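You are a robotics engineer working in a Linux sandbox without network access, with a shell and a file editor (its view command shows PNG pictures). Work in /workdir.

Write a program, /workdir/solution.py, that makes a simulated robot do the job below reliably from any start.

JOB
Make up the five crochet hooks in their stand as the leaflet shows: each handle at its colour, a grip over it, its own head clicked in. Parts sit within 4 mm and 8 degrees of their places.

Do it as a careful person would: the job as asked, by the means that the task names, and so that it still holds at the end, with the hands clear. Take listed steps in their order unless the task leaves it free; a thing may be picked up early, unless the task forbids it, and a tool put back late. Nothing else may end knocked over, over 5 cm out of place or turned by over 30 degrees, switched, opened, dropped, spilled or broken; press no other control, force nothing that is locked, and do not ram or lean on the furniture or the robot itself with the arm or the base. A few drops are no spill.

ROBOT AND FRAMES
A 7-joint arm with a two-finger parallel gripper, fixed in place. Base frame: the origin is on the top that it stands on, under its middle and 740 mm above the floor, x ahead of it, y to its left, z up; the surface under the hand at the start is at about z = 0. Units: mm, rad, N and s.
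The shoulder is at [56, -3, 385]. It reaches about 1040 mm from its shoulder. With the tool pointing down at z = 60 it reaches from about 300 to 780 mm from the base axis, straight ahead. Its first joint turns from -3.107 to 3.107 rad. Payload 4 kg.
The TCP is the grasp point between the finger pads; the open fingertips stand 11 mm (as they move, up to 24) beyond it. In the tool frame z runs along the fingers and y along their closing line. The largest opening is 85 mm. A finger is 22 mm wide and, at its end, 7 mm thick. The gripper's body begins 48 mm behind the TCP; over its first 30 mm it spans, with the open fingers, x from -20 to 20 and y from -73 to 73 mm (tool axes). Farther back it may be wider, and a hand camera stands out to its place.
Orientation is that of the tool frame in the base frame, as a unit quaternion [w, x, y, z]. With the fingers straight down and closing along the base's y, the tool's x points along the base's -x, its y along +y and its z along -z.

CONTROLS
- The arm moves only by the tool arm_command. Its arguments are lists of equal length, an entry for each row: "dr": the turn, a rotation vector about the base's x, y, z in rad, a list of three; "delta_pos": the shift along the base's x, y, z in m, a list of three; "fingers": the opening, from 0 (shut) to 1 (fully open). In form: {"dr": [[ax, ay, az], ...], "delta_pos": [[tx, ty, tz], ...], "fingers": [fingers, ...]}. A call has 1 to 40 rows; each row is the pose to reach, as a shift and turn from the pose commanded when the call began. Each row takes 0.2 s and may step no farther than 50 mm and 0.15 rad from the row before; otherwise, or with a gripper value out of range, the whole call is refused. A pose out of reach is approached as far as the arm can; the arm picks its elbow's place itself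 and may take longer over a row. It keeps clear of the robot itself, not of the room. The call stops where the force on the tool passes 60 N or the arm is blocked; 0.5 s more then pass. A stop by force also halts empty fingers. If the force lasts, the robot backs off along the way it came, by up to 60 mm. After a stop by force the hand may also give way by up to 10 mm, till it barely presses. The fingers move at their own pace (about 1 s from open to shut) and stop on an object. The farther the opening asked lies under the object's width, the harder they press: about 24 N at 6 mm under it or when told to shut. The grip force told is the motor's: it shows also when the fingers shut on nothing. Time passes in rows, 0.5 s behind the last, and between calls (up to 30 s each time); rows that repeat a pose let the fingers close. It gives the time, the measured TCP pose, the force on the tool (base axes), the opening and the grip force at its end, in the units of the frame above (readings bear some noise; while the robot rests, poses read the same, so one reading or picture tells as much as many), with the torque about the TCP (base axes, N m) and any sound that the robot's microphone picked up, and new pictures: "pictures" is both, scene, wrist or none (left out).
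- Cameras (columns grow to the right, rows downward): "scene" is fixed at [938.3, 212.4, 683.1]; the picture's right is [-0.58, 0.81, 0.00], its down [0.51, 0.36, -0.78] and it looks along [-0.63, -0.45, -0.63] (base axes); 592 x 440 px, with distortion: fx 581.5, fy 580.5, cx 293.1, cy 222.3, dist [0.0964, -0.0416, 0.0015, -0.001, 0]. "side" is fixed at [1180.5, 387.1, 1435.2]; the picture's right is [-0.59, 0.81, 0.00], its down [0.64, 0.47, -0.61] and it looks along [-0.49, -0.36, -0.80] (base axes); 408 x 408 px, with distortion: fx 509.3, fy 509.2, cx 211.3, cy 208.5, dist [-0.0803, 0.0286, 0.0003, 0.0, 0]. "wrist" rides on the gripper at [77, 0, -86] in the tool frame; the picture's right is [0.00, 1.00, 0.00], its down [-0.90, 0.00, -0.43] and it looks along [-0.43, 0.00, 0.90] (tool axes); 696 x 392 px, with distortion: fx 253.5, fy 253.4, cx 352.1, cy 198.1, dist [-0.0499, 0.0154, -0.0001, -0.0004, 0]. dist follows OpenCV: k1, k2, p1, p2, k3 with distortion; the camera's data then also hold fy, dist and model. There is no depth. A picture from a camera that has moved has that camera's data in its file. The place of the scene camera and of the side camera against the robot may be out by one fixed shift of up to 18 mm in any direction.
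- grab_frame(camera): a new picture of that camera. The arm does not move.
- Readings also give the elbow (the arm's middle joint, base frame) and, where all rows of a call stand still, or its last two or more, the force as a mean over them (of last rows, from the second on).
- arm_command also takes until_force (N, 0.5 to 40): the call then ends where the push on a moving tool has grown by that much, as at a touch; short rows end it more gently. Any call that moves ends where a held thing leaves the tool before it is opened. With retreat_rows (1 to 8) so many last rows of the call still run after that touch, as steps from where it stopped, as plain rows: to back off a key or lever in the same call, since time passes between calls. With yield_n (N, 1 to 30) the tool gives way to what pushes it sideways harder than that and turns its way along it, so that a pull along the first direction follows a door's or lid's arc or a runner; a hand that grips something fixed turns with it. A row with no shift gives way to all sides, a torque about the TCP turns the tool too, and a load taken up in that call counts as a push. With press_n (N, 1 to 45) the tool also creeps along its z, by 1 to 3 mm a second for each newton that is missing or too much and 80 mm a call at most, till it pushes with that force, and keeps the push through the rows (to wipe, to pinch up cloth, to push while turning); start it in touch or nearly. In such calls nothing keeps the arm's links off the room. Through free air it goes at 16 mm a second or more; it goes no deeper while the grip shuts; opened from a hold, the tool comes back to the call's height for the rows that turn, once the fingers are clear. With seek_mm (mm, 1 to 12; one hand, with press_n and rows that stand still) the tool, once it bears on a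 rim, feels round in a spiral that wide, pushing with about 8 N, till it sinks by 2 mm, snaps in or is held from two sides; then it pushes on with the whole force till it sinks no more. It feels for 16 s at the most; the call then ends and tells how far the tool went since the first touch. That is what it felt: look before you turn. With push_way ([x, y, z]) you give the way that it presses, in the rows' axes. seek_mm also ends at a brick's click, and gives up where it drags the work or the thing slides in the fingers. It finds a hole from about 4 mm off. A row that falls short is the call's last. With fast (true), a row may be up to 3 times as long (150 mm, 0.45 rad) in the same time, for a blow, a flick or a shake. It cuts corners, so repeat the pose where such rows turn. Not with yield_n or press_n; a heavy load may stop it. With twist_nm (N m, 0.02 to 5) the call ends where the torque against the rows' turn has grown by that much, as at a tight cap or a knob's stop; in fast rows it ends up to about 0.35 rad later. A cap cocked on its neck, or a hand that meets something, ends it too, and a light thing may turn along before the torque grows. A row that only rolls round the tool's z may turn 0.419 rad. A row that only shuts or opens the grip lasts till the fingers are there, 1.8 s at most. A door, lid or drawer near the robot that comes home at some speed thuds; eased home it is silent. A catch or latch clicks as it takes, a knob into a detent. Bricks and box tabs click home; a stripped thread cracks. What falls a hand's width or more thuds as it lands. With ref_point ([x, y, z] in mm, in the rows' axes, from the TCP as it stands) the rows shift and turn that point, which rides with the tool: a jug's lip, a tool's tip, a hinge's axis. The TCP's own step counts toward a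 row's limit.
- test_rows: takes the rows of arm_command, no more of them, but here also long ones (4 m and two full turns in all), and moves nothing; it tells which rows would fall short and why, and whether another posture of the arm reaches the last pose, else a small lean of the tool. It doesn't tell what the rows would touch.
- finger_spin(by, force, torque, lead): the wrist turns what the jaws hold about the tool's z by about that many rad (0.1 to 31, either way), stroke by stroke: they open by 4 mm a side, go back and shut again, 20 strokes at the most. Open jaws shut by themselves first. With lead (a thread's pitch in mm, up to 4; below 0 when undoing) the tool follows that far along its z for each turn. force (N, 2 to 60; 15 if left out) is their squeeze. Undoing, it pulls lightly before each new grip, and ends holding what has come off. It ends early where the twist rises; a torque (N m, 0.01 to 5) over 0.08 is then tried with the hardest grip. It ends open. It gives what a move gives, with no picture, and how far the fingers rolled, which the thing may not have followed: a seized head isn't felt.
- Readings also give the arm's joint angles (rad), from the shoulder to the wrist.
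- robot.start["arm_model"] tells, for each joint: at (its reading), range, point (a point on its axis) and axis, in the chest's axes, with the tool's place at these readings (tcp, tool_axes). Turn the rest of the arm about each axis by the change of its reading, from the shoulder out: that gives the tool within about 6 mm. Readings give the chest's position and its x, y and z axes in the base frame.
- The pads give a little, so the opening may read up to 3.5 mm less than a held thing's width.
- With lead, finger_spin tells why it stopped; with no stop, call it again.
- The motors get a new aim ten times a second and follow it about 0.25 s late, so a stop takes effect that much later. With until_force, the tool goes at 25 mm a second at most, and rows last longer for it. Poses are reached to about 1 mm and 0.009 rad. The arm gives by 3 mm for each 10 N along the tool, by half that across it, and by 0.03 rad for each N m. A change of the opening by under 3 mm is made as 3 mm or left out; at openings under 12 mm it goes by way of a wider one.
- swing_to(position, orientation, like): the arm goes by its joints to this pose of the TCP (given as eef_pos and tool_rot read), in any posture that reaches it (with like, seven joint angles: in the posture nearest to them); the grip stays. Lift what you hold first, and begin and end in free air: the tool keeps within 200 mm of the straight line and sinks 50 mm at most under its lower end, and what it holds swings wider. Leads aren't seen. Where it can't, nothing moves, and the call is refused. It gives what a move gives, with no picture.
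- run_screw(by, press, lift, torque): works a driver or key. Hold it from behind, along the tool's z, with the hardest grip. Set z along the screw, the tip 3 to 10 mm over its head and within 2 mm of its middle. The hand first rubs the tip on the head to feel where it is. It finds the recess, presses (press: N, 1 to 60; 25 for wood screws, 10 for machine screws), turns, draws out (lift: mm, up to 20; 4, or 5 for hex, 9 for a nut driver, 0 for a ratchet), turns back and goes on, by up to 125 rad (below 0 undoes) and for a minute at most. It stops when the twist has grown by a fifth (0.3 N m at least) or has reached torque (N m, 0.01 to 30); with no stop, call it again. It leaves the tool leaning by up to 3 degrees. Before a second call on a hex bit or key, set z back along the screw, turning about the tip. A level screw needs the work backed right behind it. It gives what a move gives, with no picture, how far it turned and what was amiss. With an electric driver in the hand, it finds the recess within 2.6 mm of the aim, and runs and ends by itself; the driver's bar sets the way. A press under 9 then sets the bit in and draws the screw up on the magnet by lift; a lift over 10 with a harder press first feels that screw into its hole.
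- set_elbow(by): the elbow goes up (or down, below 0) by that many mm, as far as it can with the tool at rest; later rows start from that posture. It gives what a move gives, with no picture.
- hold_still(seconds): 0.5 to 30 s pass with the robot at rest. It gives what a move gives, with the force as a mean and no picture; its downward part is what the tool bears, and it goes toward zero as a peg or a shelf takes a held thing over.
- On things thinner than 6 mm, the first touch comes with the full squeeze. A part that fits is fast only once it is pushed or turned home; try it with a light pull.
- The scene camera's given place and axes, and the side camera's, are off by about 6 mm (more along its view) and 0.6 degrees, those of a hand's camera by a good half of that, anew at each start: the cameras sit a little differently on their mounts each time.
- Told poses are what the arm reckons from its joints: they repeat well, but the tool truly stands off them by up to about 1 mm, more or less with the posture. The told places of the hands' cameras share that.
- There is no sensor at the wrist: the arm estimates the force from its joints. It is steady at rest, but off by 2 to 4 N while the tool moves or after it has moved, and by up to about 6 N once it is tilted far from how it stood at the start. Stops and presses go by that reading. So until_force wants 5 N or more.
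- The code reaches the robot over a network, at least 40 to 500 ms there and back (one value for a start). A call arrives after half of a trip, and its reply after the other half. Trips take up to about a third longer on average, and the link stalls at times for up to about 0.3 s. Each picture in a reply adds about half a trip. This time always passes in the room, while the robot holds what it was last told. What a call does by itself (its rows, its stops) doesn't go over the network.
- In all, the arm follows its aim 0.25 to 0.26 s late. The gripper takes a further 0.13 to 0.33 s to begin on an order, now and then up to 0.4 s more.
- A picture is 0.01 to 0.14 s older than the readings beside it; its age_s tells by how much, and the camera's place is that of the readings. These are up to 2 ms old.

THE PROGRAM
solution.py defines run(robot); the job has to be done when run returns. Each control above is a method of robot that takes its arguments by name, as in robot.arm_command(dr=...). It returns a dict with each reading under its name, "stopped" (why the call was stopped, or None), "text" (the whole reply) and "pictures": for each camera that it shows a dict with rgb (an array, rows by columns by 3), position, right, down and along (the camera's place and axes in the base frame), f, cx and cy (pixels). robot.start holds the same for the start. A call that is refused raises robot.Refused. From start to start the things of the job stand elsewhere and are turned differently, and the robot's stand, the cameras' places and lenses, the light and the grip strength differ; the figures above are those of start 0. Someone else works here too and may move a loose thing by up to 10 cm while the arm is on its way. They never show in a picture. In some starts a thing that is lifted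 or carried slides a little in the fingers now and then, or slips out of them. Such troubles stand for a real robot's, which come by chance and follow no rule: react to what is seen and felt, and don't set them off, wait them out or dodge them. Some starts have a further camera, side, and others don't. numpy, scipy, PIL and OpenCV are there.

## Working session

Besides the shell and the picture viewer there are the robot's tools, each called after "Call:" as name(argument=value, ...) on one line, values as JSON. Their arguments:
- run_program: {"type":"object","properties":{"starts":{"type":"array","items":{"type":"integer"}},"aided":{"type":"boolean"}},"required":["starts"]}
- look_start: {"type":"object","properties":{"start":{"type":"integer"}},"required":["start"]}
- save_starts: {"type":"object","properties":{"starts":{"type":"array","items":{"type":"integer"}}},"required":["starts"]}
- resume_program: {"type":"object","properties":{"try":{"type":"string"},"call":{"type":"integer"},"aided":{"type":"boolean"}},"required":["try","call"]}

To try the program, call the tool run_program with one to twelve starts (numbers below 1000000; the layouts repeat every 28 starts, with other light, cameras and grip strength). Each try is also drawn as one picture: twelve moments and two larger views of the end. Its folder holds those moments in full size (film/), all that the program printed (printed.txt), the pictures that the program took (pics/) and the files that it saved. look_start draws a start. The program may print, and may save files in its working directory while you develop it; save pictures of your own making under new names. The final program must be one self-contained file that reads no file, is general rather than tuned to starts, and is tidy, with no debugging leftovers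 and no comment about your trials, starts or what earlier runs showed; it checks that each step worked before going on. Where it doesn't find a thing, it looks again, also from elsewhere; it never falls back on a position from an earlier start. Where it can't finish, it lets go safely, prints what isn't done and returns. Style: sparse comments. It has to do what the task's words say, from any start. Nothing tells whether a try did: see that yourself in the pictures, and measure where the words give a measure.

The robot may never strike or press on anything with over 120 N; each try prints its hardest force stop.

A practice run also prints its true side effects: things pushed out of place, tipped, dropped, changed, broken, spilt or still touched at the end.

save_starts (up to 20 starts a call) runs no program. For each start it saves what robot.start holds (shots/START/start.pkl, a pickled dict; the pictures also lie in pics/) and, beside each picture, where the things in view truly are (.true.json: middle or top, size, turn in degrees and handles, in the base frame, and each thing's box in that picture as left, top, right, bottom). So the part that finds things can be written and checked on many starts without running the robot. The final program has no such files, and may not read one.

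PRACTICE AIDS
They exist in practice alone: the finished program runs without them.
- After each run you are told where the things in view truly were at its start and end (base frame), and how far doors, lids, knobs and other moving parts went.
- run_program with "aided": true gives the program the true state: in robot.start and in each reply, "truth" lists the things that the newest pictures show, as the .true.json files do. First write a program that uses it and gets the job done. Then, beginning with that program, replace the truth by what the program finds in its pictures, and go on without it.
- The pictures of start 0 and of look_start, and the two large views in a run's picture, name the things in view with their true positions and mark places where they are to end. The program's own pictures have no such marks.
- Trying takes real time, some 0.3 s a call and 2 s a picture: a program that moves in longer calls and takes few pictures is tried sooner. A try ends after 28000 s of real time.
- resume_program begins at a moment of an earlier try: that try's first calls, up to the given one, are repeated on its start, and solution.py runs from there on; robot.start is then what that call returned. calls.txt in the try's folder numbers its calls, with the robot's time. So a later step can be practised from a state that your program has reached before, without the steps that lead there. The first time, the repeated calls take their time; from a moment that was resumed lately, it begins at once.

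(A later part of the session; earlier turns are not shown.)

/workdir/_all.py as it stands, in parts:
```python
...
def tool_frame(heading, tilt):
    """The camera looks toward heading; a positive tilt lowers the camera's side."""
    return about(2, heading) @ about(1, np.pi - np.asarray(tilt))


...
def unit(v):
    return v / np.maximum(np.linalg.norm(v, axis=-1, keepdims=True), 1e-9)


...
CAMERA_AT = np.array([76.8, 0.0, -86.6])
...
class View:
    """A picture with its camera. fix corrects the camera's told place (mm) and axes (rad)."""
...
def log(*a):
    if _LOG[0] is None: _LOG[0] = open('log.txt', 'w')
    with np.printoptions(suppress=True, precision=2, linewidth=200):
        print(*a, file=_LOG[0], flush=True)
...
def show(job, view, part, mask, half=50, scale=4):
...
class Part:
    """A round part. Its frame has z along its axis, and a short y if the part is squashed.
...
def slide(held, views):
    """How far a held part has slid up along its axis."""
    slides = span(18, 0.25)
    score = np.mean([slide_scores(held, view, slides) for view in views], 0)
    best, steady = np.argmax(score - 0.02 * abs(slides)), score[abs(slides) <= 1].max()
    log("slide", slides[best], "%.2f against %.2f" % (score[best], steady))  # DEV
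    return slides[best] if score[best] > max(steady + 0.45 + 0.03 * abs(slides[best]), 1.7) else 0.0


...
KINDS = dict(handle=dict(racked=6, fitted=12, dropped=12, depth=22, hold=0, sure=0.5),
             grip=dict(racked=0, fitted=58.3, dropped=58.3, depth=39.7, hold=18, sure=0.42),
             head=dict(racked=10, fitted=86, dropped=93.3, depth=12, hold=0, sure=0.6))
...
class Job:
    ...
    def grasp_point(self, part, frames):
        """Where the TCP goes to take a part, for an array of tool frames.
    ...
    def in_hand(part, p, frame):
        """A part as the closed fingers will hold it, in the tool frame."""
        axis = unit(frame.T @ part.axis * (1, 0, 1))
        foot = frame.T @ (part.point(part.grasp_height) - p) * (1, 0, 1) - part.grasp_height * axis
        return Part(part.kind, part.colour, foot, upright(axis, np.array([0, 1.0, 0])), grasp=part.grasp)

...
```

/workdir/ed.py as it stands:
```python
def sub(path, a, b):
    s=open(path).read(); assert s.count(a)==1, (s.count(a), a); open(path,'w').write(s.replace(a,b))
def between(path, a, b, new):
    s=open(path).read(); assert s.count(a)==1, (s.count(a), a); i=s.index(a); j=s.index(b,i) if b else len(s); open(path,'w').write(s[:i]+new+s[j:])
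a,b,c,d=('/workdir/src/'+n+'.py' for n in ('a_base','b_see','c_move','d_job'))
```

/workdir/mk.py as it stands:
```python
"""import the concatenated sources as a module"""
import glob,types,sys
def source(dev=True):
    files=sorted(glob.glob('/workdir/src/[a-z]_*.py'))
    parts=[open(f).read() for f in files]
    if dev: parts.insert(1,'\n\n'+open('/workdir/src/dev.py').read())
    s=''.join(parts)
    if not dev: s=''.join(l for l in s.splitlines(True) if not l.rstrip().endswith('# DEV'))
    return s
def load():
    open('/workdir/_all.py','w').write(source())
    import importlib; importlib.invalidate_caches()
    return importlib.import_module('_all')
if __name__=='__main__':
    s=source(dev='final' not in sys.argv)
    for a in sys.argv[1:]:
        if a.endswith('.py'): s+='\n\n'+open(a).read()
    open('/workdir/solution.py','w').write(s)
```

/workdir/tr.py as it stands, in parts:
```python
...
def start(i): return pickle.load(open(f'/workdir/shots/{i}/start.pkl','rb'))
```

```bash
cd /workdir && sed -n "342,402p" runs/043_start118/log.txt | sed -E "s/ q \[.*//" | cut -c1-200 | grep -vE "^stand"; python3 sv.py 043_start118:{56,57,58,59,64,65,67,68}
```

```text
GRASP a grip  [824.08 497.83  19.5 ] cost 3.32 tilt 42 opening 38
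   . 397.7 move [815.4 489.2 155.6]  -> [815.8, 489.4, 155.9]  F [-1.2, -0.9, -0.6] gap 38.0 
VIEW 53
close_in a grip score 0.92 share 0.98 [0.89 1.02 0.03] [-0.52 -0.45]
   . 402.3 move [816.3 490.2  75.6] {'until_force': 12} -> [816.3, 490.3, 75.5]  F [-1.2, 1.2, 1.0] gap 38.0 
VIEW 54
close_in a grip score 0.89 share 0.82 [-0.14  0.26  0.01] [-0.56 -0.54]
   . 405.0 move [816.2 490.4  35.6] {'until_force': 12} -> [816.0, 490.2, 35.6]  F [-1.3, -0.7, 1.2] gap 38.0 
   . 406.5 move [816.2 490.4  35.6]  -> [815.9, 490.3, 35.6]  F [-1.2, -0.7, 1.0] gap 19.1 
   . 407.9 move [816.2 490.4  35.6]  -> [816.0, 490.2, 35.6]  F [-1.2, -0.8, 1.0] gap 19.1 
closed 19.1 4.0
   . 409.4 move [816.2 490.4  60.6]  -> [816.5, 490.6, 60.8]  F [-1.3, 0.3, -1.0] gap 19.1 
   . 410.8 move [816.2 490.4 155.6]  -> [816.1, 490.5, 154.3]  F [0.2, 0.5, 0.5] gap 19.1 
   . 412.0 move [816.2 490.4 200.6]  -> [816.3, 490.3, 201.2]  F [-1.2, 0.0, -1.0] gap 19.1 
   . 415.6 swing [797.6 420.7 159.5] [ 0.57  1.29 -0.    0.51  0.2   0.89 -0.45] -> [797.5, 420.6, 159.2]  F [-1.0, 2.5, 0.2] gap 19.1 
   . 419.4 swing [815.5 322.8 200.6] [ 0.63  1.33  0.    0.42  0.71  1.17 -1.37] -> [815.4, 323.1, 200.5]  F [-2.1, 1.6, 0.0] gap 19.1 
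   . 420.4 move [815.5 322.8 177.7]  -> [816.3, 322.6, 179.4]  F [-1.3, -0.6, 1.2] gap 19.1 
   . 421.7 move [815.5 322.8 177.7]  -> [815.7, 322.5, 178.1]  F [-2.6, 0.4, -0.2] gap 19.1 
VIEW 55
   . 423.8 move [815.5 322.8 157.7] {'until_force': 12} -> [815.4, 322.2, 157.8]  F [-1.5, 0.5, 2.1] gap 19.1 
VIEW 56
slide 2.25 2.94 against 2.65
close_in the green handle score 0.95 share 0.49 [ 2.58 -0.03  0.01] [-1.51  0.17]
handle top at [ 1.75  0.07 39.7 ]
   . 425.1 move [791.2 336.9 157.7]  -> [790.8, 336.4, 158.1]  F [-1.7, 0.5, 1.4] gap 19.1 
   . 426.8 move [791.2 336.9 138.7] {'until_force': 10} -> [791.0, 336.8, 138.8]  F [-1.5, 1.3, 2.2] gap 19.1 
   . 429.3 move [791.2 336.9 126.7] {'until_force': 12} -> [791.0, 336.6, 126.3]  F [-1.4, 0.7, 1.9] gap 19.1 
ENTER grip lag -0.4
   . 430.7 move [791.2 336.9 126.7]  -> [791.0, 336.6, 126.3]  F [-1.4, 0.8, 1.9] gap 19.1 
VIEW 57
slide 4.25 2.00 against 1.04
MISS grip 0 (0, 0) 0 32.25623013410207
   . 432.0 move [791.2 336.9 145.7]  -> [790.8, 337.0, 145.4]  F [-1.4, 1.1, -0.2] gap 19.1 
   . 433.4 move [815.4 321.9 173.5]  -> [815.1, 321.4, 173.0]  F [-1.6, 1.1, 1.7] gap 19.1 
VIEW 58
   . 435.5 move [815.4 321.9 153.5] {'until_force': 12} -> [815.3, 322.2, 153.3]  F [-1.3, 0.7, 2.6] gap 19.1 
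VIEW 59
slide -0.25 2.11 against 2.11
close_in the green handle score 0.95 share 0.51 [2.66 0.23 0.01] [-1.49  0.24]
handle top at [ 1.84  0.37 39.7 ]
   . 436.9 move [791.1 337.2 153.5]  -> [790.9, 337.3, 153.2]  F [-0.7, 1.1, -0.1] gap 19.1 
   . 438.5 move [791.1 337.2 134.5] {'until_force': 10} -> [790.9, 337.0, 134.1]  F [-2.1, 0.9, 3.3] gap 19.1 
   . 441.1 move [791.1 337.2 122.5] {'until_force': 12} -> [791.1, 336.5, 122.6]  F [-1.2, 1.4, 3.8] gap 20.1 
ENTER grip lag 0.1
   . 442.4 move [791.1 337.2 122.5]  -> [791.1, 336.5, 122.5]  F [-1.2, 1.4, 3.7] gap 20.1 
VIEW 60
slide -0.25 1.98 against 1.98
   . 447.3 move [791.1 337.2  87.8] {'until_force': 14} -> [792.0, 337.8, 93.3]  F [-2.4, -0.3, 8.4] gap 20.1 
HOME grip short 3.5
   . 448.2 move [791.1 337.2  93.8]  -> [791.2, 336.8, 93.7]  F [0.1, 1.0, 2.4] gap 20.1 
   . 449.5 move [791.1 337.2  93.8]  -> [791.1, 336.8, 93.6]  F [0.0, 0.9, 1.2] gap 32.7 
   . 450.8 move [791.1 337.2 113.8]  -> [791.3, 337.2, 114.1]  F [-1.4, 0.7, -1.2] gap 32.7 
   . 452.3 move [791.1 337.2 163.8]  -> [790.7, 337.0, 163.7]  F [-0.6, 1.5, 0.5] gap 32.7 
VIEW 61
close_in a grip score 0.83 share 0.83 [0.26 0.42 0.02] [0.02 0.  ]
FITTED grip 0 [0.26 0.42 0.02]
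   . 453.6 move [791.1 337.2 200.6]  -> [790.7, 336.5, 199.8]  F [-0.5, 1.6, 0.3] gap 32.7 
```

View /workdir/v/m.png

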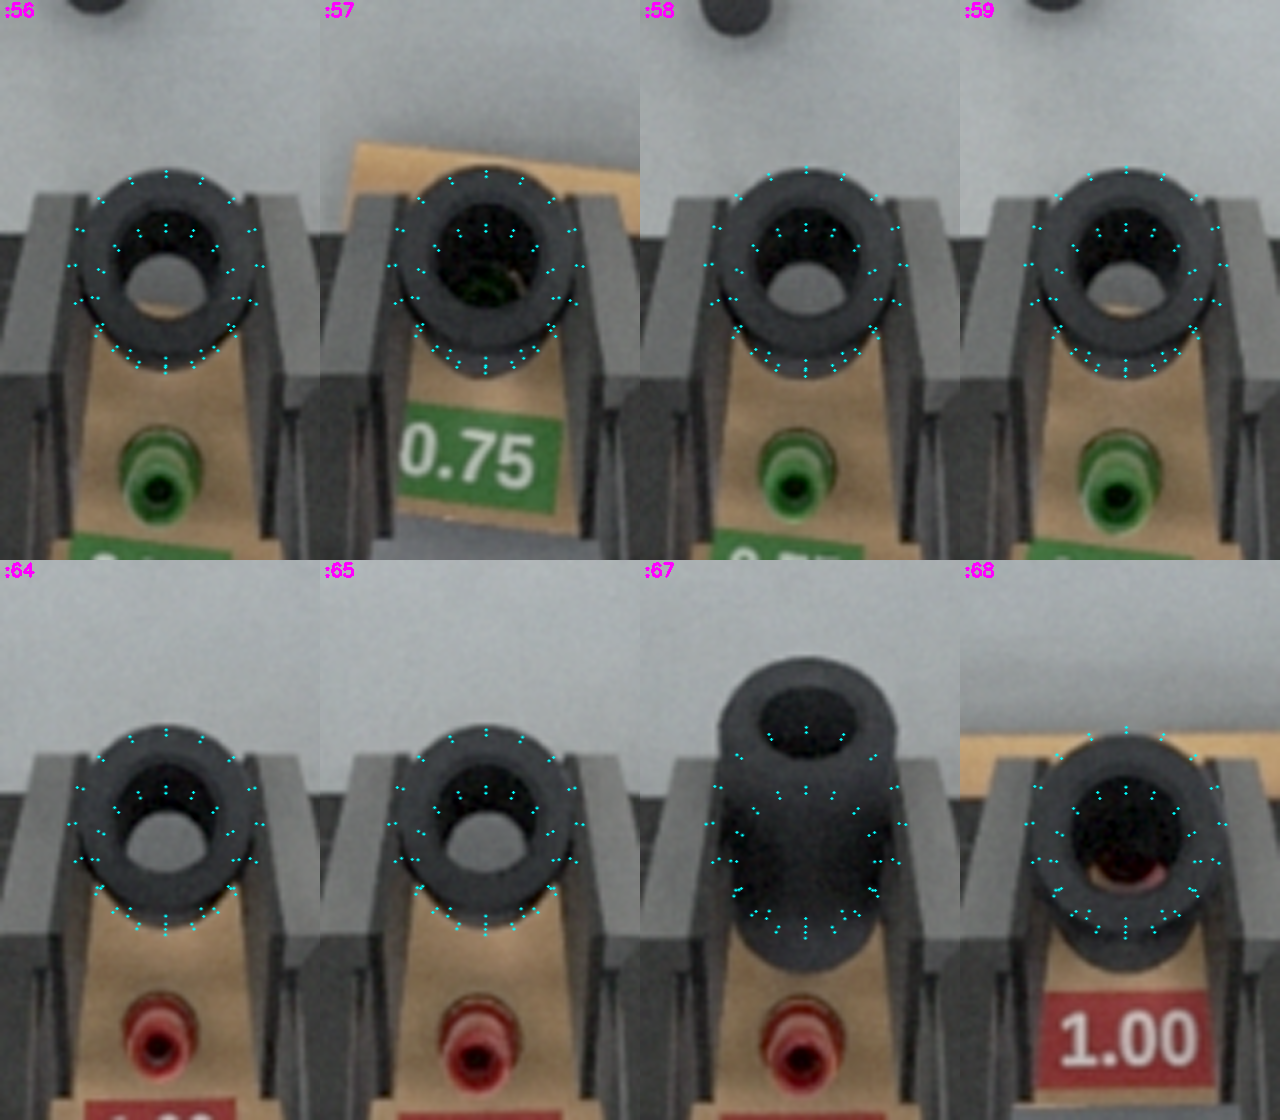

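```bash
cd /workdir && cat > t30.py <<'E'
import glob,re,collections
rows=[]
for r in sorted(glob.glob('/workdir/runs/0*')):
    try: L=open(r+'/log.txt').readlines()
    except: continue
    if int(r.split('/')[-1][:3])<22: continue
    cur=None;lv=0
    for l in L:
        w=l.split()
        if not w: continue
        if w[0]=='VIEW': lv=int(w[1])
        if w[0]=='GRASP':
            m=re.match(r'GRASP (?:the \w+|a) (\w+) +(\d*) *\[([^\]]*)\] cost (\S+) tilt (\S+) opening (\S+)',l); cur=None
            if m and abs(float(m[3].split()[2])-dict(handle=58,grip=19.5,head=29.5)[m[1]])<2.5: cur=dict(r=r.split('/')[-1],k=m[1],t=int(m[5]),e=[]); rows.append(cur)
        if not cur: continue
        if w[0]=='slide': cur['e'].append('v%d:S%s(%s/%s)'%(lv,w[1],w[2],w[4]))
        if w[0]=='ENTER': cur['e'].append('E'+w[3])
        if w[0]=='HOME' and w[1]!='head': cur['e'].append('H'+w[3])
        if w[0]=='MISS': cur['e'].append('MISS')
        if w[0]=='FITTED': cur['e'].append('OK' if '[' in l else 'BAD'); cur=None
        elif w[0]=='TROUBLE': cur['e'].append('T:'+' '.join(w[-4:])); cur=None
C=collections.defaultdict(lambda:[0,0])
for c in rows:
    if any(e[0]=='E' for e in c['e']): C[c['k'],c['t']][0]+=1; C[c['k'],c['t']][1]+='MISS' in c['e']
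for k in('handle','grip','head'): print(k,{t:tuple(v) for (q,t),v in sorted(C.items()) if q==k})
for c in rows:
    if c['k']=='grip' and (c['t']>=30 or 'MISS' in c['e']): print(c['r'],c['t'],' '.join(c['e']))
E
python3 t30.py
```

```text
handle {-18: (4, 4), -12: (14, 0), -6: (59, 2), 0: (275, 5), 6: (17, 0), 12: (11, 0), 18: (8, 0)}
grip {-36: (3, 0), -30: (9, 0), -24: (7, 0), -18: (62, 0), -12: (79, 0), -6: (40, 0), 0: (127, 0), 6: (19, 0), 12: (12, 0), 18: (5, 0), 36: (2, 0), 42: (6, 2), 54: (6, 0)}
head {-36: (6, 0), -30: (10, 0), -24: (51, 0), -18: (105, 1), -12: (105, 0), -6: (62, 0), 0: (18, 2), 6: (11, 3), 12: (3, 0), 18: (5, 1), 24: (2, 0)}
023_start62 42 v56:S0.0(0.50/0.50) E-0.3 T:not in the hand
023_start62 42 v69:S3.5(2.12/1.24) E-0.5 v70:S2.5(2.73/2.14) H2.7 OK
023_start64 54 v62:S-6.5(2.36/2.21) E0.1 v63:S1.0(2.08/2.08) H-0.5 OK
029_start86 48 
029_start86 54 v76:S-0.5(2.71/2.71) E0.0 v77:S-0.5(2.16/2.16) H-1.0 OK
036_start1016 36 v64:S-8.0(2.06/1.17) E0.1 v65:S-0.25(2.00/2.00) H-2.5 OK
036_start1016 54 v76:S-2.25(2.25/1.90) E-0.0 v77:S-2.5(2.96/1.77) H-1.0 OK
037_start1016 54 v90:S-2.5(2.34/1.81) E-0.1 v91:S0.0(2.90/2.90) H-1.8 OK
037_start90 42 v64:S-2.0(2.32/1.87) E-0.4 v65:S-3.0(2.36/1.85) H0.5 OK
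037_start90 42 v70:S-2.0(2.13/1.70) E-0.2 v71:S-2.0(2.11/1.71) H-0.6 OK
037_start92 36 v74:S0.0(2.71/2.71) E-0.5 v75:S-17.25(1.49/0.51) H-0.3 OK
037_start92 54 v86:S-0.5(2.00/2.00) E0.1 v87:S-0.5(2.35/2.35) H-0.1 OK
038_start1016 54 v78:S-2.5(2.29/2.00) E0.4 v79:S-2.5(2.97/1.85) H-0.8 OK
043_start118 42 v56:S2.25(2.94/2.65) E-0.4 v57:S4.25(2.00/1.04) MISS v59:S-0.25(2.11/2.11) E0.1 v60:S-0.25(1.98/1.98) H3.5 OK
043_start118 42 v65:S3.25(2.41/1.40) E2.2 MISS v67:S17.5(0.56/0.00) E1.0 v68:S-2.5(1.48/0.96) H6.8 BAD
```

```bash
cd /workdir && cat >> t30.py <<'E'
print()
import numpy as np
S=collections.defaultdict(list)
for c in rows:
    s=[re.match(r'v\d+:S(\S+)\((\S+)/(\S+)\)',e) for e in c['e'] if e[0]=='v']
    if s and c['t']>0: 
        a,b,d=map(float,s[0].groups()); S[c['k'],c['t']].append('%g%s'%(a,'*' if b>max(d+.45+.03*abs(a),1.7) else ''))
for k,v in sorted(S.items()): print(k,' '.join(v))
import mk; A=mk.load()
import types,tr
j=A.Job(types.SimpleNamespace(start=tr.start(0)))
for kind in A.KINDS:
    p=A.Part(kind,'red',(0,0,A.KINDS[kind]['racked'])); o=[]
    for t in range(0,66,6):
        f=A.tool_frame(0,np.radians(t)); h=j.in_hand(p,j.grasp_point(p,f),f); o.append('%d:%.3f'%(t,abs(A.unit(h.middle-A.CAMERA_AT)@h.axis)))
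    print(kind,*o)
E
python3 t30.py | sed -n '/^$/,$p'
```

```text
('grip', 6) -0.5 0.25 0.5 0.75 1 0.25 0 1 1.25 0.75 0 0 0 0.75 1 2.25* -0.25 1 0.5
('grip', 12) 1.75 0 3.25* -0.25 0.5 0 0.25 -0.5 0 0.25 0.25 0.25
('grip', 18) 0.75 0.5 -1 -0.25 -0.25
('grip', 36) -8* 0
('grip', 42) 0 3.5* -2 -2 2.25 3.25*
('grip', 54) -6.5 -0.5 -2.25 -2.5* -0.5 -2.5
('handle', 6) 0 -0.25 0 0.75 0 0.25 1.75 -0.5 0.5 1.75* 1.75 -0.25 0.25 0.25 -1.75 -2.75 2
('handle', 12) 1.25 2.75* -0.25 4.75 0.75 2* 1 5.5 -0.5 -0.5 -0.75
('handle', 18) -0.75 2 1 1.25 1.75 3.75* 0.25 -2.5*
('head', 6) -0.25 0.5 1.25 2.75* 2.25* 0.75 0.5 3.25* 1.5 -0.25 1.5*
('head', 12) -1 0.25 0.5
('head', 18) 0.25 4.25* 1.25 -0.5 1.75
('head', 24) -1.25 -3.75
handle 0:0.836 6:0.779 12:0.714 18:0.641 24:0.562 30:0.477 36:0.386 42:0.290 48:0.191 54:0.089 60:0.016
grip 0:0.813 6:0.749 12:0.677 18:0.597 24:0.511 30:0.419 36:0.323 42:0.223 48:0.120 54:0.015 60:0.089
head 0:0.807 6:0.744 12:0.675 18:0.600 24:0.518 30:0.432 36:0.341 42:0.245 48:0.146 54:0.044 60:0.059
```

```bash
cd /workdir && sed -i 's/np.radians(t))/np.radians(-t))/' t30.py && python3 t30.py | tail -3
```

```text
handle 0:0.836 6:0.885 12:0.926 18:0.958 24:0.981 30:0.995 36:1.000 42:0.996 48:0.982 54:0.960 60:0.928
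grip 0:0.813 6:0.869 12:0.915 18:0.952 24:0.978 30:0.994 36:1.000 42:0.995 48:0.980 54:0.954 60:0.918
head 0:0.807 6:0.866 12:0.915 18:0.952 24:0.979 30:0.995 36:1.000 42:0.995 48:0.981 54:0.956 60:0.922
```

```bash
cd /workdir && python3 - <<'E'
from ed import *
sub(b,'''    """How far a held part has slid up along its axis."""
''','''    """How far a held part has slid up along its axis. Seen end on, a slide doesn't show."""
    if abs(unit(held.middle - CAMERA_AT) @ held.axis) > 0.97:
        return 0.0
''')
E
python3 lint.py
python3 mk.py
```

```text
unused def run
undefined set() 1716 lines
```

Call:
run_program(starts=[120,146,148,174,176])

```text
start 120: the program ran to its end; ended at 825 s after 365 calls; force stops 0; side effects: none; picture: runs/044_start120/film.png
truly, at the start (base frame, mm): hook stand middle [667.0, -312.0, 17.0], turned -5.0 degrees; green hook handle middle [735.0, -97.0, 49.0], turned -178.0 degrees; rubber grip middle [962.0, -346.0, 20.0], turned -95.0 degrees; red hook handle middle [635.0, -100.0, 49.0], turned -178.0 degrees; rubber grip middle [909.0, -240.0, 20.0], turned 38.0 degrees; blue hook handle middle [835.0, -94.0, 49.0], turned -178.0 degrees; rubber grip middle [403.0, -262.0, 20.0], turned 169.0 degrees; purple hook handle middle [685.0, -98.0, 49.0], turned -178.0 degrees; rubber grip middle [388.0, -416.0, 20.0], turned -162.0 degrees; yellow hook handle middle [785.0, -96.0, 49.0], turned -178.0 degrees; rubber grip middle [461.0, -278.0, 20.0], turned -149.0 degrees; green hook head middle [450.0, -185.0, 44.0], turned -176.0 degrees; red hook head middle [600.0, -173.0, 44.0], turned -176.0 degrees; blue hook head middle [400.0, -188.0, 44.0], turned -176.0 degrees; purple hook head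 middle [550.0, -177.0, 44.0], turned -176.0 degrees; yellow hook head middle [500.0, -181.0, 44.0], turned -176.0 degrees
truly, at the end (base frame, mm): hook stand middle [667.0, -312.0, 17.0], turned -5.0 degrees; green hook handle middle [564.0, -304.0, 55.0], turned -180.0 degrees; rubber grip middle [718.0, -317.0, 78.0], turned -163.0 degrees; red hook handle middle [615.0, -308.0, 55.0], turned -178.0 degrees; rubber grip middle [771.0, -321.0, 78.0], turned -13.0 degrees; blue hook handle middle [667.0, -312.0, 55.0], turned -174.0 degrees; rubber grip middle [667.0, -312.0, 78.0], turned -123.0 degrees; purple hook handle middle [719.0, -316.0, 55.0], turned 174.0 degrees; rubber grip middle [615.0, -308.0, 78.0], turned -163.0 degrees; yellow hook handle middle [770.0, -321.0, 55.0], turned 167.0 degrees; rubber grip middle [564.0, -304.0, 78.0], turned -149.0 degrees; green hook head middle [564.0, -303.0, 120.0], turned -176.0 degrees; red hook head middle [615.0, -308.0, 120.0], turned -176.0 degrees; blue hook head middle [667.0, -312.0, 120.0], turned -108.0 degrees; purple hook head middle [719.0, -317.0, 120.0], turned -56.0 degrees; yellow hook head middle [771.0, -321.0, 120.0], turned 65.0 degrees

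start 146: the program ran to its end; ended at 814 s after 407 calls; force stops 0; side effects: none; picture: runs/044_start146/film.png
truly, at the start (base frame, mm): hook stand middle [737.0, 250.0, 17.0], turned -127.0 degrees; green hook handle middle [602.0, 398.0, 49.0], turned -132.0 degrees; rubber grip middle [824.0, 500.0, 20.0], turned 155.0 degrees; red hook handle middle [535.0, 324.0, 49.0], turned -132.0 degrees; rubber grip middle [922.0, 285.0, 20.0], turned 57.0 degrees; blue hook handle middle [669.0, 472.0, 49.0], turned -132.0 degrees; rubber grip middle [565.0, 125.0, 20.0], turned 0.0 degrees; purple hook handle middle [568.0, 361.0, 49.0], turned -132.0 degrees; rubber grip middle [650.0, 76.0, 20.0], turned -170.0 degrees; yellow hook handle middle [636.0, 435.0, 49.0], turned -132.0 degrees; rubber grip middle [570.0, 50.0, 20.0], turned -109.0 degrees; green hook head middle [506.0, 194.0, 44.0], turned -135.0 degrees; red hook head middle [612.0, 300.0, 44.0], turned -135.0 degrees; blue hook head middle [470.0, 159.0, 44.0], turned -135.0 degrees; purple hook head middle [576.0, 265.0, 44.0], turned -135.0 degrees; yellow hook head middle [541.0, 230.0, 44.0], turned -135.0 degrees
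truly, at the end (base frame, mm): hook stand middle [737.0, 250.0, 17.0], turned -127.0 degrees; green hook handle middle [799.0, 333.0, 55.0], turned -139.0 degrees; rubber grip middle [799.0, 333.0, 78.0], turned 80.0 degrees; red hook handle middle [768.0, 292.0, 55.0], turned -162.0 degrees; rubber grip middle [767.0, 291.0, 78.0], turned -9.0 degrees; blue hook handle middle [737.0, 249.0, 55.0], turned -124.0 degrees; rubber grip middle [706.0, 209.0, 78.0], turned 22.0 degrees; purple hook handle middle [706.0, 208.0, 55.0], turned -132.0 degrees; rubber grip middle [674.0, 167.0, 78.0], turned -143.0 degrees; yellow hook handle middle [675.0, 166.0, 55.0], turned -139.0 degrees; rubber grip middle [737.0, 250.0, 78.0], turned -124.0 degrees; green hook head middle [799.0, 333.0, 120.0], turned 78.0 degrees; red hook head middle [768.0, 292.0, 120.0], turned -143.0 degrees; blue hook head middle [737.0, 250.0, 120.0], turned 73.0 degrees; purple hook head middle [706.0, 208.0, 120.0], turned -135.0 degrees; yellow hook head middle [675.0, 167.0, 120.0], turned -158.0 degrees

start 148: the program ran to its end; ended at 809 s after 383 calls; force stops 0; side effects: none; picture: runs/044_start148/film.png
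truly, at the start (base frame, mm): hook stand middle [667.0, -312.0, 17.0], turned -5.0 degrees; green hook handle middle [735.0, -97.0, 49.0], turned -178.0 degrees; rubber grip middle [962.0, -346.0, 20.0], turned -95.0 degrees; red hook handle middle [635.0, -100.0, 49.0], turned -178.0 degrees; rubber grip middle [909.0, -240.0, 20.0], turned 38.0 degrees; blue hook handle middle [835.0, -94.0, 49.0], turned -178.0 degrees; rubber grip middle [403.0, -262.0, 20.0], turned 169.0 degrees; purple hook handle middle [685.0, -98.0, 49.0], turned -178.0 degrees; rubber grip middle [388.0, -416.0, 20.0], turned -162.0 degrees; yellow hook handle middle [785.0, -96.0, 49.0], turned -178.0 degrees; rubber grip middle [461.0, -278.0, 20.0], turned -149.0 degrees; green hook head middle [450.0, -185.0, 44.0], turned -176.0 degrees; red hook head middle [600.0, -173.0, 44.0], turned -176.0 degrees; blue hook head middle [400.0, -188.0, 44.0], turned -176.0 degrees; purple hook head middle [550.0, -177.0, 44.0], turned -176.0 degrees; yellow hook head middle [500.0, -181.0, 44.0], turned -176.0 degrees
truly, at the end (base frame, mm): hook stand middle [667.0, -312.0, 17.0], turned -5.0 degrees; green hook handle middle [564.0, -304.0, 55.0], turned 180.0 degrees; rubber grip middle [718.0, -317.0, 78.0], turned -164.0 degrees; red hook handle middle [615.0, -307.0, 55.0], turned -178.0 degrees; rubber grip middle [770.0, -321.0, 78.0], turned -15.0 degrees; blue hook handle middle [667.0, -312.0, 55.0], turned -178.0 degrees; rubber grip middle [666.0, -312.0, 78.0], turned -122.0 degrees; purple hook handle middle [719.0, -317.0, 55.0], turned 167.0 degrees; rubber grip middle [616.0, -307.0, 78.0], turned -162.0 degrees; yellow hook handle middle [770.0, -321.0, 55.0], turned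 166.0 degrees; rubber grip middle [564.0, -304.0, 78.0], turned -148.0 degrees; green hook head middle [564.0, -304.0, 120.0], turned -176.0 degrees; red hook head middle [615.0, -307.0, 120.0], turned -176.0 degrees; blue hook head middle [667.0, -312.0, 120.0], turned -108.0 degrees; purple hook head middle [719.0, -316.0, 120.0], turned -56.0 degrees; yellow hook head middle [771.0, -321.0, 120.0], turned 72.0 degrees
Looking round again: the yellow head has not clicked in.

start 174: the program ran to its end; ended at 980 s after 363 calls; force stops 0; side effects: none; picture: runs/044_start174/film.png
truly, at the start (base frame, mm): hook stand middle [737.0, 250.0, 17.0], turned -127.0 degrees; green hook handle middle [602.0, 398.0, 49.0], turned -132.0 degrees; rubber grip middle [824.0, 500.0, 20.0], turned 155.0 degrees; red hook handle middle [535.0, 324.0, 49.0], turned -132.0 degrees; rubber grip middle [922.0, 285.0, 20.0], turned 57.0 degrees; blue hook handle middle [669.0, 472.0, 49.0], turned -132.0 degrees; rubber grip middle [565.0, 125.0, 20.0], turned 0.0 degrees; purple hook handle middle [568.0, 361.0, 49.0], turned -132.0 degrees; rubber grip middle [650.0, 76.0, 20.0], turned -170.0 degrees; yellow hook handle middle [636.0, 435.0, 49.0], turned -132.0 degrees; rubber grip middle [570.0, 50.0, 20.0], turned -109.0 degrees; green hook head middle [506.0, 194.0, 44.0], turned -135.0 degrees; red hook head middle [612.0, 300.0, 44.0], turned -135.0 degrees; blue hook head middle [470.0, 159.0, 44.0], turned -135.0 degrees; purple hook head middle [576.0, 265.0, 44.0], turned -135.0 degrees; yellow hook head middle [541.0, 230.0, 44.0], turned -135.0 degrees
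truly, at the end (base frame, mm): hook stand middle [737.0, 250.0, 17.0], turned -127.0 degrees; green hook handle middle [800.0, 334.0, 55.0], turned -140.0 degrees; rubber grip middle [800.0, 334.0, 78.0], turned 79.0 degrees; red hook handle middle [768.0, 291.0, 55.0], turned -161.0 degrees; rubber grip middle [1022.0, 293.0, 10.0], turned 94.0 degrees; blue hook handle middle [737.0, 249.0, 55.0], turned -121.0 degrees; rubber grip middle [706.0, 208.0, 78.0], turned 7.0 degrees; purple hook handle middle [706.0, 208.0, 55.0], turned -132.0 degrees; rubber grip middle [675.0, 166.0, 78.0], turned -162.0 degrees; yellow hook handle middle [675.0, 166.0, 55.0], turned -139.0 degrees; rubber grip middle [737.0, 249.0, 78.0], turned -120.0 degrees; green hook head middle [506.0, 194.0, 44.0], turned -135.0 degrees; red hook head middle [612.0, 300.0, 44.0], turned -135.0 degrees; blue hook head middle [470.0, 159.0, 44.0], turned -135.0 degrees; purple hook head middle [576.0, 265.0, 44.0], turned -135.0 degrees; yellow hook head middle [541.0, 230.0, 44.0], turned -135.0 degrees
Looking round again: a grip is no longer where it was.
Looking round again: a grip can't be got at.
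Looking round again: a grip can't be got at.
Looking round again: a grip can't be got at.
Looking round again: a grip can't be got at.
Looking round again: a grip can't be got at.
Looking round again: a grip is not in the hand.
Looking round again: a grip can't be got at.
Not done: the grip of the red hook.
Not done: the head of the green hook.
Not done: the head of the red hook.
Not done: the head of the blue hook.
Not done: the head of the purple hook.
Not done: the head of the yellow hook.

start 176: the program ran to its end; ended at 775 s after 391 calls; force stops 0; side effects: none; picture: runs/044_start176/film.png
truly, at the start (base frame, mm): hook stand middle [667.0, -312.0, 17.0], turned -5.0 degrees; green hook handle middle [735.0, -97.0, 49.0], turned -178.0 degrees; rubber grip middle [962.0, -346.0, 20.0], turned -95.0 degrees; red hook handle middle [635.0, -100.0, 49.0], turned -178.0 degrees; rubber grip middle [909.0, -240.0, 20.0], turned 38.0 degrees; blue hook handle middle [835.0, -94.0, 49.0], turned -178.0 degrees; rubber grip middle [403.0, -262.0, 20.0], turned 169.0 degrees; purple hook handle middle [685.0, -98.0, 49.0], turned -178.0 degrees; rubber grip middle [388.0, -416.0, 20.0], turned -162.0 degrees; yellow hook handle middle [785.0, -96.0, 49.0], turned -178.0 degrees; rubber grip middle [461.0, -278.0, 20.0], turned -149.0 degrees; green hook head middle [450.0, -185.0, 44.0], turned -176.0 degrees; red hook head middle [600.0, -173.0, 44.0], turned -176.0 degrees; blue hook head middle [400.0, -188.0, 44.0], turned -176.0 degrees; purple hook head middle [550.0, -177.0, 44.0], turned -176.0 degrees; yellow hook head middle [500.0, -181.0, 44.0], turned -176.0 degrees
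truly, at the end (base frame, mm): hook stand middle [667.0, -312.0, 17.0], turned -5.0 degrees; green hook handle middle [563.0, -303.0, 55.0], turned -178.0 degrees; rubber grip middle [718.0, -316.0, 78.0], turned -163.0 degrees; red hook handle middle [615.0, -308.0, 55.0], turned -178.0 degrees; rubber grip middle [771.0, -320.0, 78.0], turned -10.0 degrees; blue hook handle middle [667.0, -312.0, 55.0], turned -178.0 degrees; rubber grip middle [667.0, -312.0, 78.0], turned 162.0 degrees; purple hook handle middle [719.0, -316.0, 55.0], turned 167.0 degrees; rubber grip middle [615.0, -307.0, 78.0], turned -164.0 degrees; yellow hook handle middle [771.0, -321.0, 55.0], turned 168.0 degrees; rubber grip middle [563.0, -304.0, 78.0], turned -144.0 degrees; green hook head middle [563.0, -303.0, 120.0], turned -176.0 degrees; red hook head middle [615.0, -308.0, 120.0], turned 169.0 degrees; blue hook head middle [667.0, -312.0, 120.0], turned -112.0 degrees; purple hook head middle [719.0, -316.0, 120.0], turned -56.0 degrees; yellow hook head middle [771.0, -321.0, 120.0], turned 72.0 degrees
Looking round again: a grip is no longer where it was.
```

```bash
cd /workdir && n=$(grep -n TROUBLE runs/044_start174/log.txt | head -1 | cut -d: -f1); sed -n "$((n-8)),\$p" runs/044_start174/log.txt | sed -E "s/ q \[.*//" | grep -vE "^(VIEW|check|missing)" | grep -vE "^   \. .*(swing|310\. *\]  ->)" | cut -c1-200 | head -90
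```

```text
   . 480.7 move [912.5 278.4 155.6]  -> [912.3, 278.5, 155.3]  F [0.8, 0.7, 3.1] gap 32.8 
GRASP a grip  [923.15 284.56  19.5 ] cost 3.55 tilt 42 opening 38
   . 482.8 move [912.5 278.4 155.6]  -> [912.4, 278.5, 155.6]  F [1.0, 0.6, 3.0] gap 38.0 
close_in a grip score 0.95 share 0.99 [0.04 0.23 0.02] [-0.19 -0.  ]
   . 487.6 move [912.6 278.7  75.6] {'until_force': 12} -> [912.2, 279.0, 75.7]  F [1.0, -0.4, 1.6] gap 38.0 
close_in a grip score 0.00 share 0.00 [0. 0. 0.] [-0.19 -0.  ]
TROUBLE a grip is no longer where it was
   . 490.1 move [912.6 278.7 205.6]  -> [912.6, 278.6, 204.8]  F [1.3, 0.1, 0.9] gap 38.0 
   . 525.1 move [706.3 211.6 230. ]  -> [706.4, 211.7, 230.2]  F [-0.7, 1.7, 2.0] gap 0.0 
   . 536.6 move [706.3 211.6 230. ]  -> [706.0, 211.5, 229.7]  F [-0.3, 1.1, 3.0] gap 0.0 
search head green [10] True [(0.85, [506.0, 195.0, 30.0])]
search head red [10] True [(0.77, [612.0, 300.0, 30.0])]
search head blue [10] True [(0.78, [471.0, 160.0, 30.0])]
search head purple [10] True [(0.73, [577.0, 265.0, 30.0])]
search head yellow [10] True [(0.77, [542.0, 230.0, 30.0])]
search grip black [0] True [(0.43, [1012.0, 292.0, 19.0]), (0.32, [449.0, 476.0, 20.0])]
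ROLL a grip [1011.86  291.81   19.5 ] [-0.  0.  1.] None
TROUBLE a grip can't be got at
   . 542.9 move [706.3 211.6 230. ]  -> [706.0, 211.5, 229.7]  F [-1.0, 1.2, 2.8] gap 19.9 
   . 544.1 move [706.3 211.6 260. ]  -> [706.2, 212.0, 260.4]  F [-0.6, 1.7, 0.6] gap 19.9 
   . 572.1 move [706.  211.5 230. ]  -> [705.9, 211.6, 230.2]  F [-0.3, 1.7, 2.2] gap 0.0 
   . 583.6 move [706.  211.5 230. ]  -> [706.0, 212.0, 229.6]  F [0.8, 1.3, 1.4] gap 0.0 
search head green [10] True [(0.85, [506.0, 195.0, 30.0])]
search head red [10] True [(0.77, [612.0, 300.0, 30.0])]
search head blue [10] True [(0.75, [471.0, 160.0, 30.0])]
search head purple [10] True [(0.74, [577.0, 265.0, 30.0])]
search head yellow [10] True [(0.77, [542.0, 230.0, 30.0])]
search grip black [0] True [(0.44, [1012.0, 292.0, 19.0])]
ROLL a grip [1012.41  291.84   19.5 ] [-0.  0.  1.] None
TROUBLE a grip can't be got at
   . 590.6 move [706.  211.5 230. ]  -> [706.0, 212.0, 229.5]  F [0.9, 1.3, 1.5] gap 19.9 
   . 591.8 move [706.  211.5 260. ]  -> [706.1, 211.7, 260.5]  F [-0.5, 1.7, 0.5] gap 19.9 
   . 620.1 move [706. 212. 230.]  -> [706.0, 212.0, 230.4]  F [0.2, 0.9, 0.5] gap 0.0 
   . 631.7 move [706. 212. 230.]  -> [705.9, 211.9, 230.4]  F [-0.3, 2.5, 1.9] gap 0.0 
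search head green [10] True [(0.86, [506.0, 195.0, 30.0])]
search head red [10] True [(0.77, [612.0, 301.0, 30.0])]
search head blue [10] True [(0.78, [471.0, 159.0, 30.0])]
search head purple [10] True [(0.74, [577.0, 265.0, 30.0])]
search head yellow [10] True [(0.78, [542.0, 230.0, 30.0])]
search grip black [0] True [(0.45, [1012.0, 292.0, 19.0]), (0.31, [451.0, 476.0, 20.0])]
ROLL a grip [1012.15  291.99   19.5 ] [-0.  0.  1.] None
TROUBLE a grip can't be got at
   . 639.2 move [706. 212. 230.]  -> [705.9, 211.9, 230.4]  F [-0.3, 2.5, 1.8] gap 19.9 
   . 640.3 move [706. 212. 260.]  -> [706.0, 211.9, 259.8]  F [0.5, 0.8, 1.3] gap 19.9 
   . 668.8 move [705.9 211.9 230. ]  -> [706.1, 211.6, 229.9]  F [0.1, 1.5, 1.5] gap 0.0 
   . 680.4 move [705.9 211.9 230. ]  -> [705.7, 212.2, 230.0]  F [-0.2, 1.5, 2.5] gap 0.0 
search head green [10] True [(0.87, [506.0, 195.0, 30.0])]
search head red [10] True [(0.77, [612.0, 301.0, 30.0])]
search head blue [10] True [(0.77, [471.0, 160.0, 30.0])]
search head purple [10] True [(0.74, [577.0, 265.0, 30.0])]
search head yellow [10] True [(0.73, [542.0, 230.0, 30.0])]
search grip black [0] True [(0.43, [1013.0, 292.0, 19.0])]
ROLL a grip [1012.53  291.79   19.5 ] [-0.    0.01  1.  ] None
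TROUBLE a grip can't be got at
   . 688.0 move [705.9 211.9 230. ]  -> [705.7, 212.2, 230.0]  F [-0.2, 1.4, 2.5] gap 19.9 
   . 689.2 move [705.9 211.9 260. ]  -> [705.7, 211.4, 259.8]  F [0.0, 1.5, 1.3] gap 19.9 
   . 719.1 move [705.7 212.2 230. ]  -> [705.3, 211.9, 229.5]  F [-0.5, 1.2, 1.3] gap 0.0 
   . 730.7 move [705.7 212.2 230. ]  -> [705.5, 212.0, 229.7]  F [-0.2, 0.8, 1.9] gap 0.0 
search head green [10] True [(0.87, [506.0, 195.0, 30.0])]
search head red [10] True [(0.75, [612.0, 300.0, 30.0])]
search head blue [10] True [(0.76, [471.0, 160.0, 30.0])]
search head purple [10] True [(0.74, [577.0, 265.0, 30.0])]
search head yellow [10] True [(0.75, [542.0, 230.0, 30.0])]
search grip black [0] True [(0.41, [1012.0, 292.0, 19.0])]
search grip black (0, 7, 14, 22.0) False [(0.69, [1021.0, 292.0, 12.0]), (0.68, [1012.0, 292.0, 19.0])]
search grip black (np.float64(34.0),) False []
search grip black (0, 22.0, np.float64(34.0)) True [(0.41, [1012.0, 292.0, 19.0])]
   . 756.1 move [614.9 169.  130. ]  -> [614.9, 169.0, 130.4]  F [0.5, 1.6, 3.0] gap 0.0 
   . 757.5 move [614.9 169.  130. ]  -> [614.9, 169.0, 130.1]  F [0.0, 1.6, 3.0] gap 0.0 
   . 758.9 move [614.9 169.  175. ]  -> [614.5, 169.5, 174.8]  F [0.3, 1.2, 1.7] gap 0.0 
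   . 770.0 move [614.9 169.  130. ]  -> [615.2, 169.2, 130.3]  F [0.9, 1.7, 2.2] gap 0.0 
   . 771.4 move [614.9 169.  130. ]  -> [614.8, 169.1, 130.2]  F [1.2, 1.4, 1.7] gap 0.0 
fallen 0.70 rested 0.58 [1014.85  291.44   13.64] [-1.   -0.07  0.03]
examine a grip share 0.58 score 0.58 [1021.33  292.44   10.7 ] [-1.   -0.07  0.  ]
ROLL a grip [1021.33  292.44   10.7 ] [-1.   -0.07  0.  ] None
TROUBLE a grip can't be got at
   . 782.3 move [614.9 169.  130. ]  -> [614.8, 169.1, 130.2]  F [1.2, 1.3, 1.6] gap 19.9 
   . 784.5 move [614.9 169.  260. ]  -> [614.6, 168.9, 259.7]  F [0.7, 1.2, 1.8] gap 19.9 
   . 814.5 move [614.8 169.1 230. ]  -> [614.8, 169.2, 230.2]  F [-0.6, 1.0, 2.1] gap 0.0 
   . 826.0 move [614.8 169.1 230. ]  -> [614.8, 169.2, 230.0]  F [0.9, 0.5, 2.2] gap 0.0 
search head green [10] True [(0.85, [506.0, 195.0, 30.0])]
search head red [10] True [(0.77, [612.0, 300.0, 30.0])]
search head blue [10] True [(0.77, [471.0, 160.0, 30.0])]
search head purple [10] True [(0.73, [577.0, 265.0, 30.0])]
search head yellow [10] True [(0.8, [542.0, 230.0, 30.0])]
search grip black [0] True [(0.34, [1013.0, 292.0, 19.0])]
search grip black (0, 7, 14, 22.0) False [(0.71, [1022.0, 292.0, 11.0]), (0.7, [1015.0, 292.0, 16.0])]
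search grip black (np.float64(34.0),) False []
search grip black (0, 22.0, np.float64(34.0)) True [(0.34, [1013.0, 292.0, 19.0])]
   . 845.8 move [614.9 168.9 130. ]  -> [615.0, 168.9, 130.5]  F [-0.1, 0.7, 1.2] gap 0.0 
```

```bash
cd /workdir && n=$(grep -n TROUBLE runs/044_start148/log.txt | head -1 | cut -d: -f1); sed -n "$((n-32)),$((n+70))p" runs/044_start148/log.txt | sed -E "s/ q \[.*//" | grep -vE "^(check|missing|stand)" | grep -vE "^   \. .*(swing|310\. *\]  ->)" | cut -c1-220
```

```text
closed 16.0 37.0
   . 679.1 move [ 501.7 -185.2   75. ]  -> [501.5, -185.4, 75.1]  F [-0.3, -0.4, -1.7] gap 16.0 
   . 680.4 move [ 501.7 -185.2  170. ]  -> [502.0, -185.2, 171.0]  F [0.3, -0.6, -0.1] gap 16.0 
   . 681.9 move [ 501.7 -185.2  215. ]  -> [501.8, -185.0, 215.1]  F [-0.3, -0.2, -1.2] gap 16.0 
   . 682.9 move [ 501.7 -185.2  260. ]  -> [502.0, -185.3, 260.0]  F [-0.2, -0.3, 0.0] gap 16.0 
   . 690.5 move [ 749.2 -320.1  182. ]  -> [749.7, -320.1, 182.4]  F [0.1, -0.7, 0.3] gap 16.0 
   . 691.7 move [ 749.2 -320.1  182. ]  -> [749.2, -319.9, 182.0]  F [0.7, -0.5, -0.7] gap 16.0 
VIEW 87
   . 693.8 move [ 749.2 -320.1  162. ] {'until_force': 12} -> [749.0, -319.9, 162.1]  F [0.0, -0.9, -0.7] gap 16.0 
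VIEW 88
slide 0.75 2.95 against 2.95
close_in a grip score 0.86 share 0.78 [ 0.46 -0.53  0.01] [-0.02 -0.04]
top share 0.62 [-0.33  0.24  0.69]
handle top at [ 0.12 -0.3  12.  ]
   . 695.4 move [ 764.  -320.5  162. ]  -> [763.5, -320.8, 160.8]  F [-0.1, -0.7, 0.2] gap 16.0 
   . 696.9 move [ 764.  -320.5  143. ] {'until_force': 10} -> [763.7, -320.2, 143.2]  F [-1.0, -0.6, 0.9] gap 16.0 
   . 698.9 move [ 764.  -320.5  134. ] {'until_force': 12} -> [763.8, -320.3, 134.6]  F [-0.2, 0.4, 2.3] gap 16.0 
ENTER head lag 0.6
   . 701.5 move [ 764.  -320.5  119. ] {'until_force': 30} -> [767.4, -321.6, 129.5]  F [0.3, -0.3, 10.8] gap 16.0 
HOME head short 3.5 
   . 703.1 move [ 764.  -320.5  115. ] {'until_force': 30} -> [768.1, -322.4, 128.9]  F [0.0, 0.0, 13.8] gap 16.0 
HOME head short 2.9 
   . 704.7 move [ 764.  -320.5  111. ] {'until_force': 30} -> [769.1, -322.7, 128.5]  F [-0.6, 0.5, 17.8] gap 16.0 
HOME head short 2.5 
   . 706.3 move [ 764.  -320.5  107. ] {'until_force': 30} -> [769.6, -322.8, 128.4]  F [-2.5, 1.5, 22.0] gap 16.0 
HOME head short 2.4 
   . 707.2 move [ 764.  -320.5  128.9]  -> [763.8, -320.4, 128.4]  F [0.5, -1.5, 0.3] gap 16.0 
   . 708.4 move [ 764.  -320.5  128.9]  -> [763.9, -320.8, 128.5]  F [-0.2, -1.3, 0.6] gap 27.6 
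   . 709.6 move [ 764.  -320.5  148.9]  -> [763.6, -320.7, 148.9]  F [0.0, -1.0, -0.5] gap 27.6 
TROUBLE the yellow head has not clicked in
   . 711.4 move [ 764.  -320.5  260. ]  -> [763.6, -320.6, 260.4]  F [-0.6, -0.3, 0.1] gap 27.6 
VIEW 89
VIEW 90
VIEW 91
VIEW 92
   . 742.4 move [ 678.6 -281.9  230. ]  -> [678.6, -281.8, 230.0]  F [-0.5, 0.3, 0.8] gap 0.0 
VIEW 93
   . 753.5 move [ 678.6 -281.9  230. ]  -> [678.7, -281.9, 229.9]  F [-0.7, -1.5, -0.6] gap 0.0 
VIEW 94
search head yellow [10] True []
GRASP the yellow head  [ 769.61 -319.87  112.85] cost 1.26 tilt 18 opening 32
   . 763.1 move [ 764.  -319.1  253.3]  -> [763.9, -318.8, 253.4]  F [-0.1, 0.7, 0.1] gap 32.0 
VIEW 95
close_in the yellow head score 0.90 share 0.96 [ 0.71 -0.74 -0.01] [0.01 0.  ]
   . 767.6 move [ 764.7 -319.9  173.3] {'until_force': 12} -> [765.1, -319.8, 173.1]  F [0.3, -0.6, 0.1] gap 32.0 
VIEW 96
close_in the yellow head score 0.91 share 0.94 [ 0.87 -0.31 -0.01] [0.01 0.  ]
   . 770.3 move [ 765.5 -320.2  133.2] {'until_force': 12} -> [765.5, -319.9, 132.9]  F [0.0, -0.4, -0.1] gap 32.0 
   . 771.7 move [ 765.5 -320.2  133.2]  -> [765.5, -320.0, 133.1]  F [0.2, -0.6, 0.3] gap 16.0 
   . 772.9 move [ 765.5 -320.2  133.2]  -> [765.5, -320.0, 133.1]  F [0.0, -0.6, 0.1] gap 16.0 
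closed 16.0 36.8
   . 775.5 move [ 765.5 -320.2  119. ] {'until_force': 30} -> [769.0, -321.0, 130.0]  F [-1.3, 0.0, 10.1] gap 16.0 {'heard': 'snap'}
HOME head short 4.0 snap
   . 776.3 move [ 765.5 -320.2  130.5]  -> [765.5, -320.2, 130.4]  F [0.6, -0.9, -0.1] gap 16.0 
   . 777.7 move [ 765.5 -320.2  130.5]  -> [765.6, -320.1, 130.2]  F [0.1, -0.8, -0.4] gap 26.8 
   . 778.9 move [ 765.5 -320.2  150.5]  -> [765.1, -319.9, 149.7]  F [0.0, -1.6, -1.4] gap 26.8 
   . 780.3 move [ 765.5 -320.2  200.5]  -> [765.3, -320.4, 200.7]  F [-1.1, -1.6, 0.2] gap 26.8 
VIEW 97
close_in the yellow head score 0.95 share 0.97 [-0.12 -0.82  0.01] [-0.01 -0.01]
FITTED head 4 [-0.12 -0.82  0.01]
VIEW 98
VIEW 99
VIEW 100
VIEW 101
```

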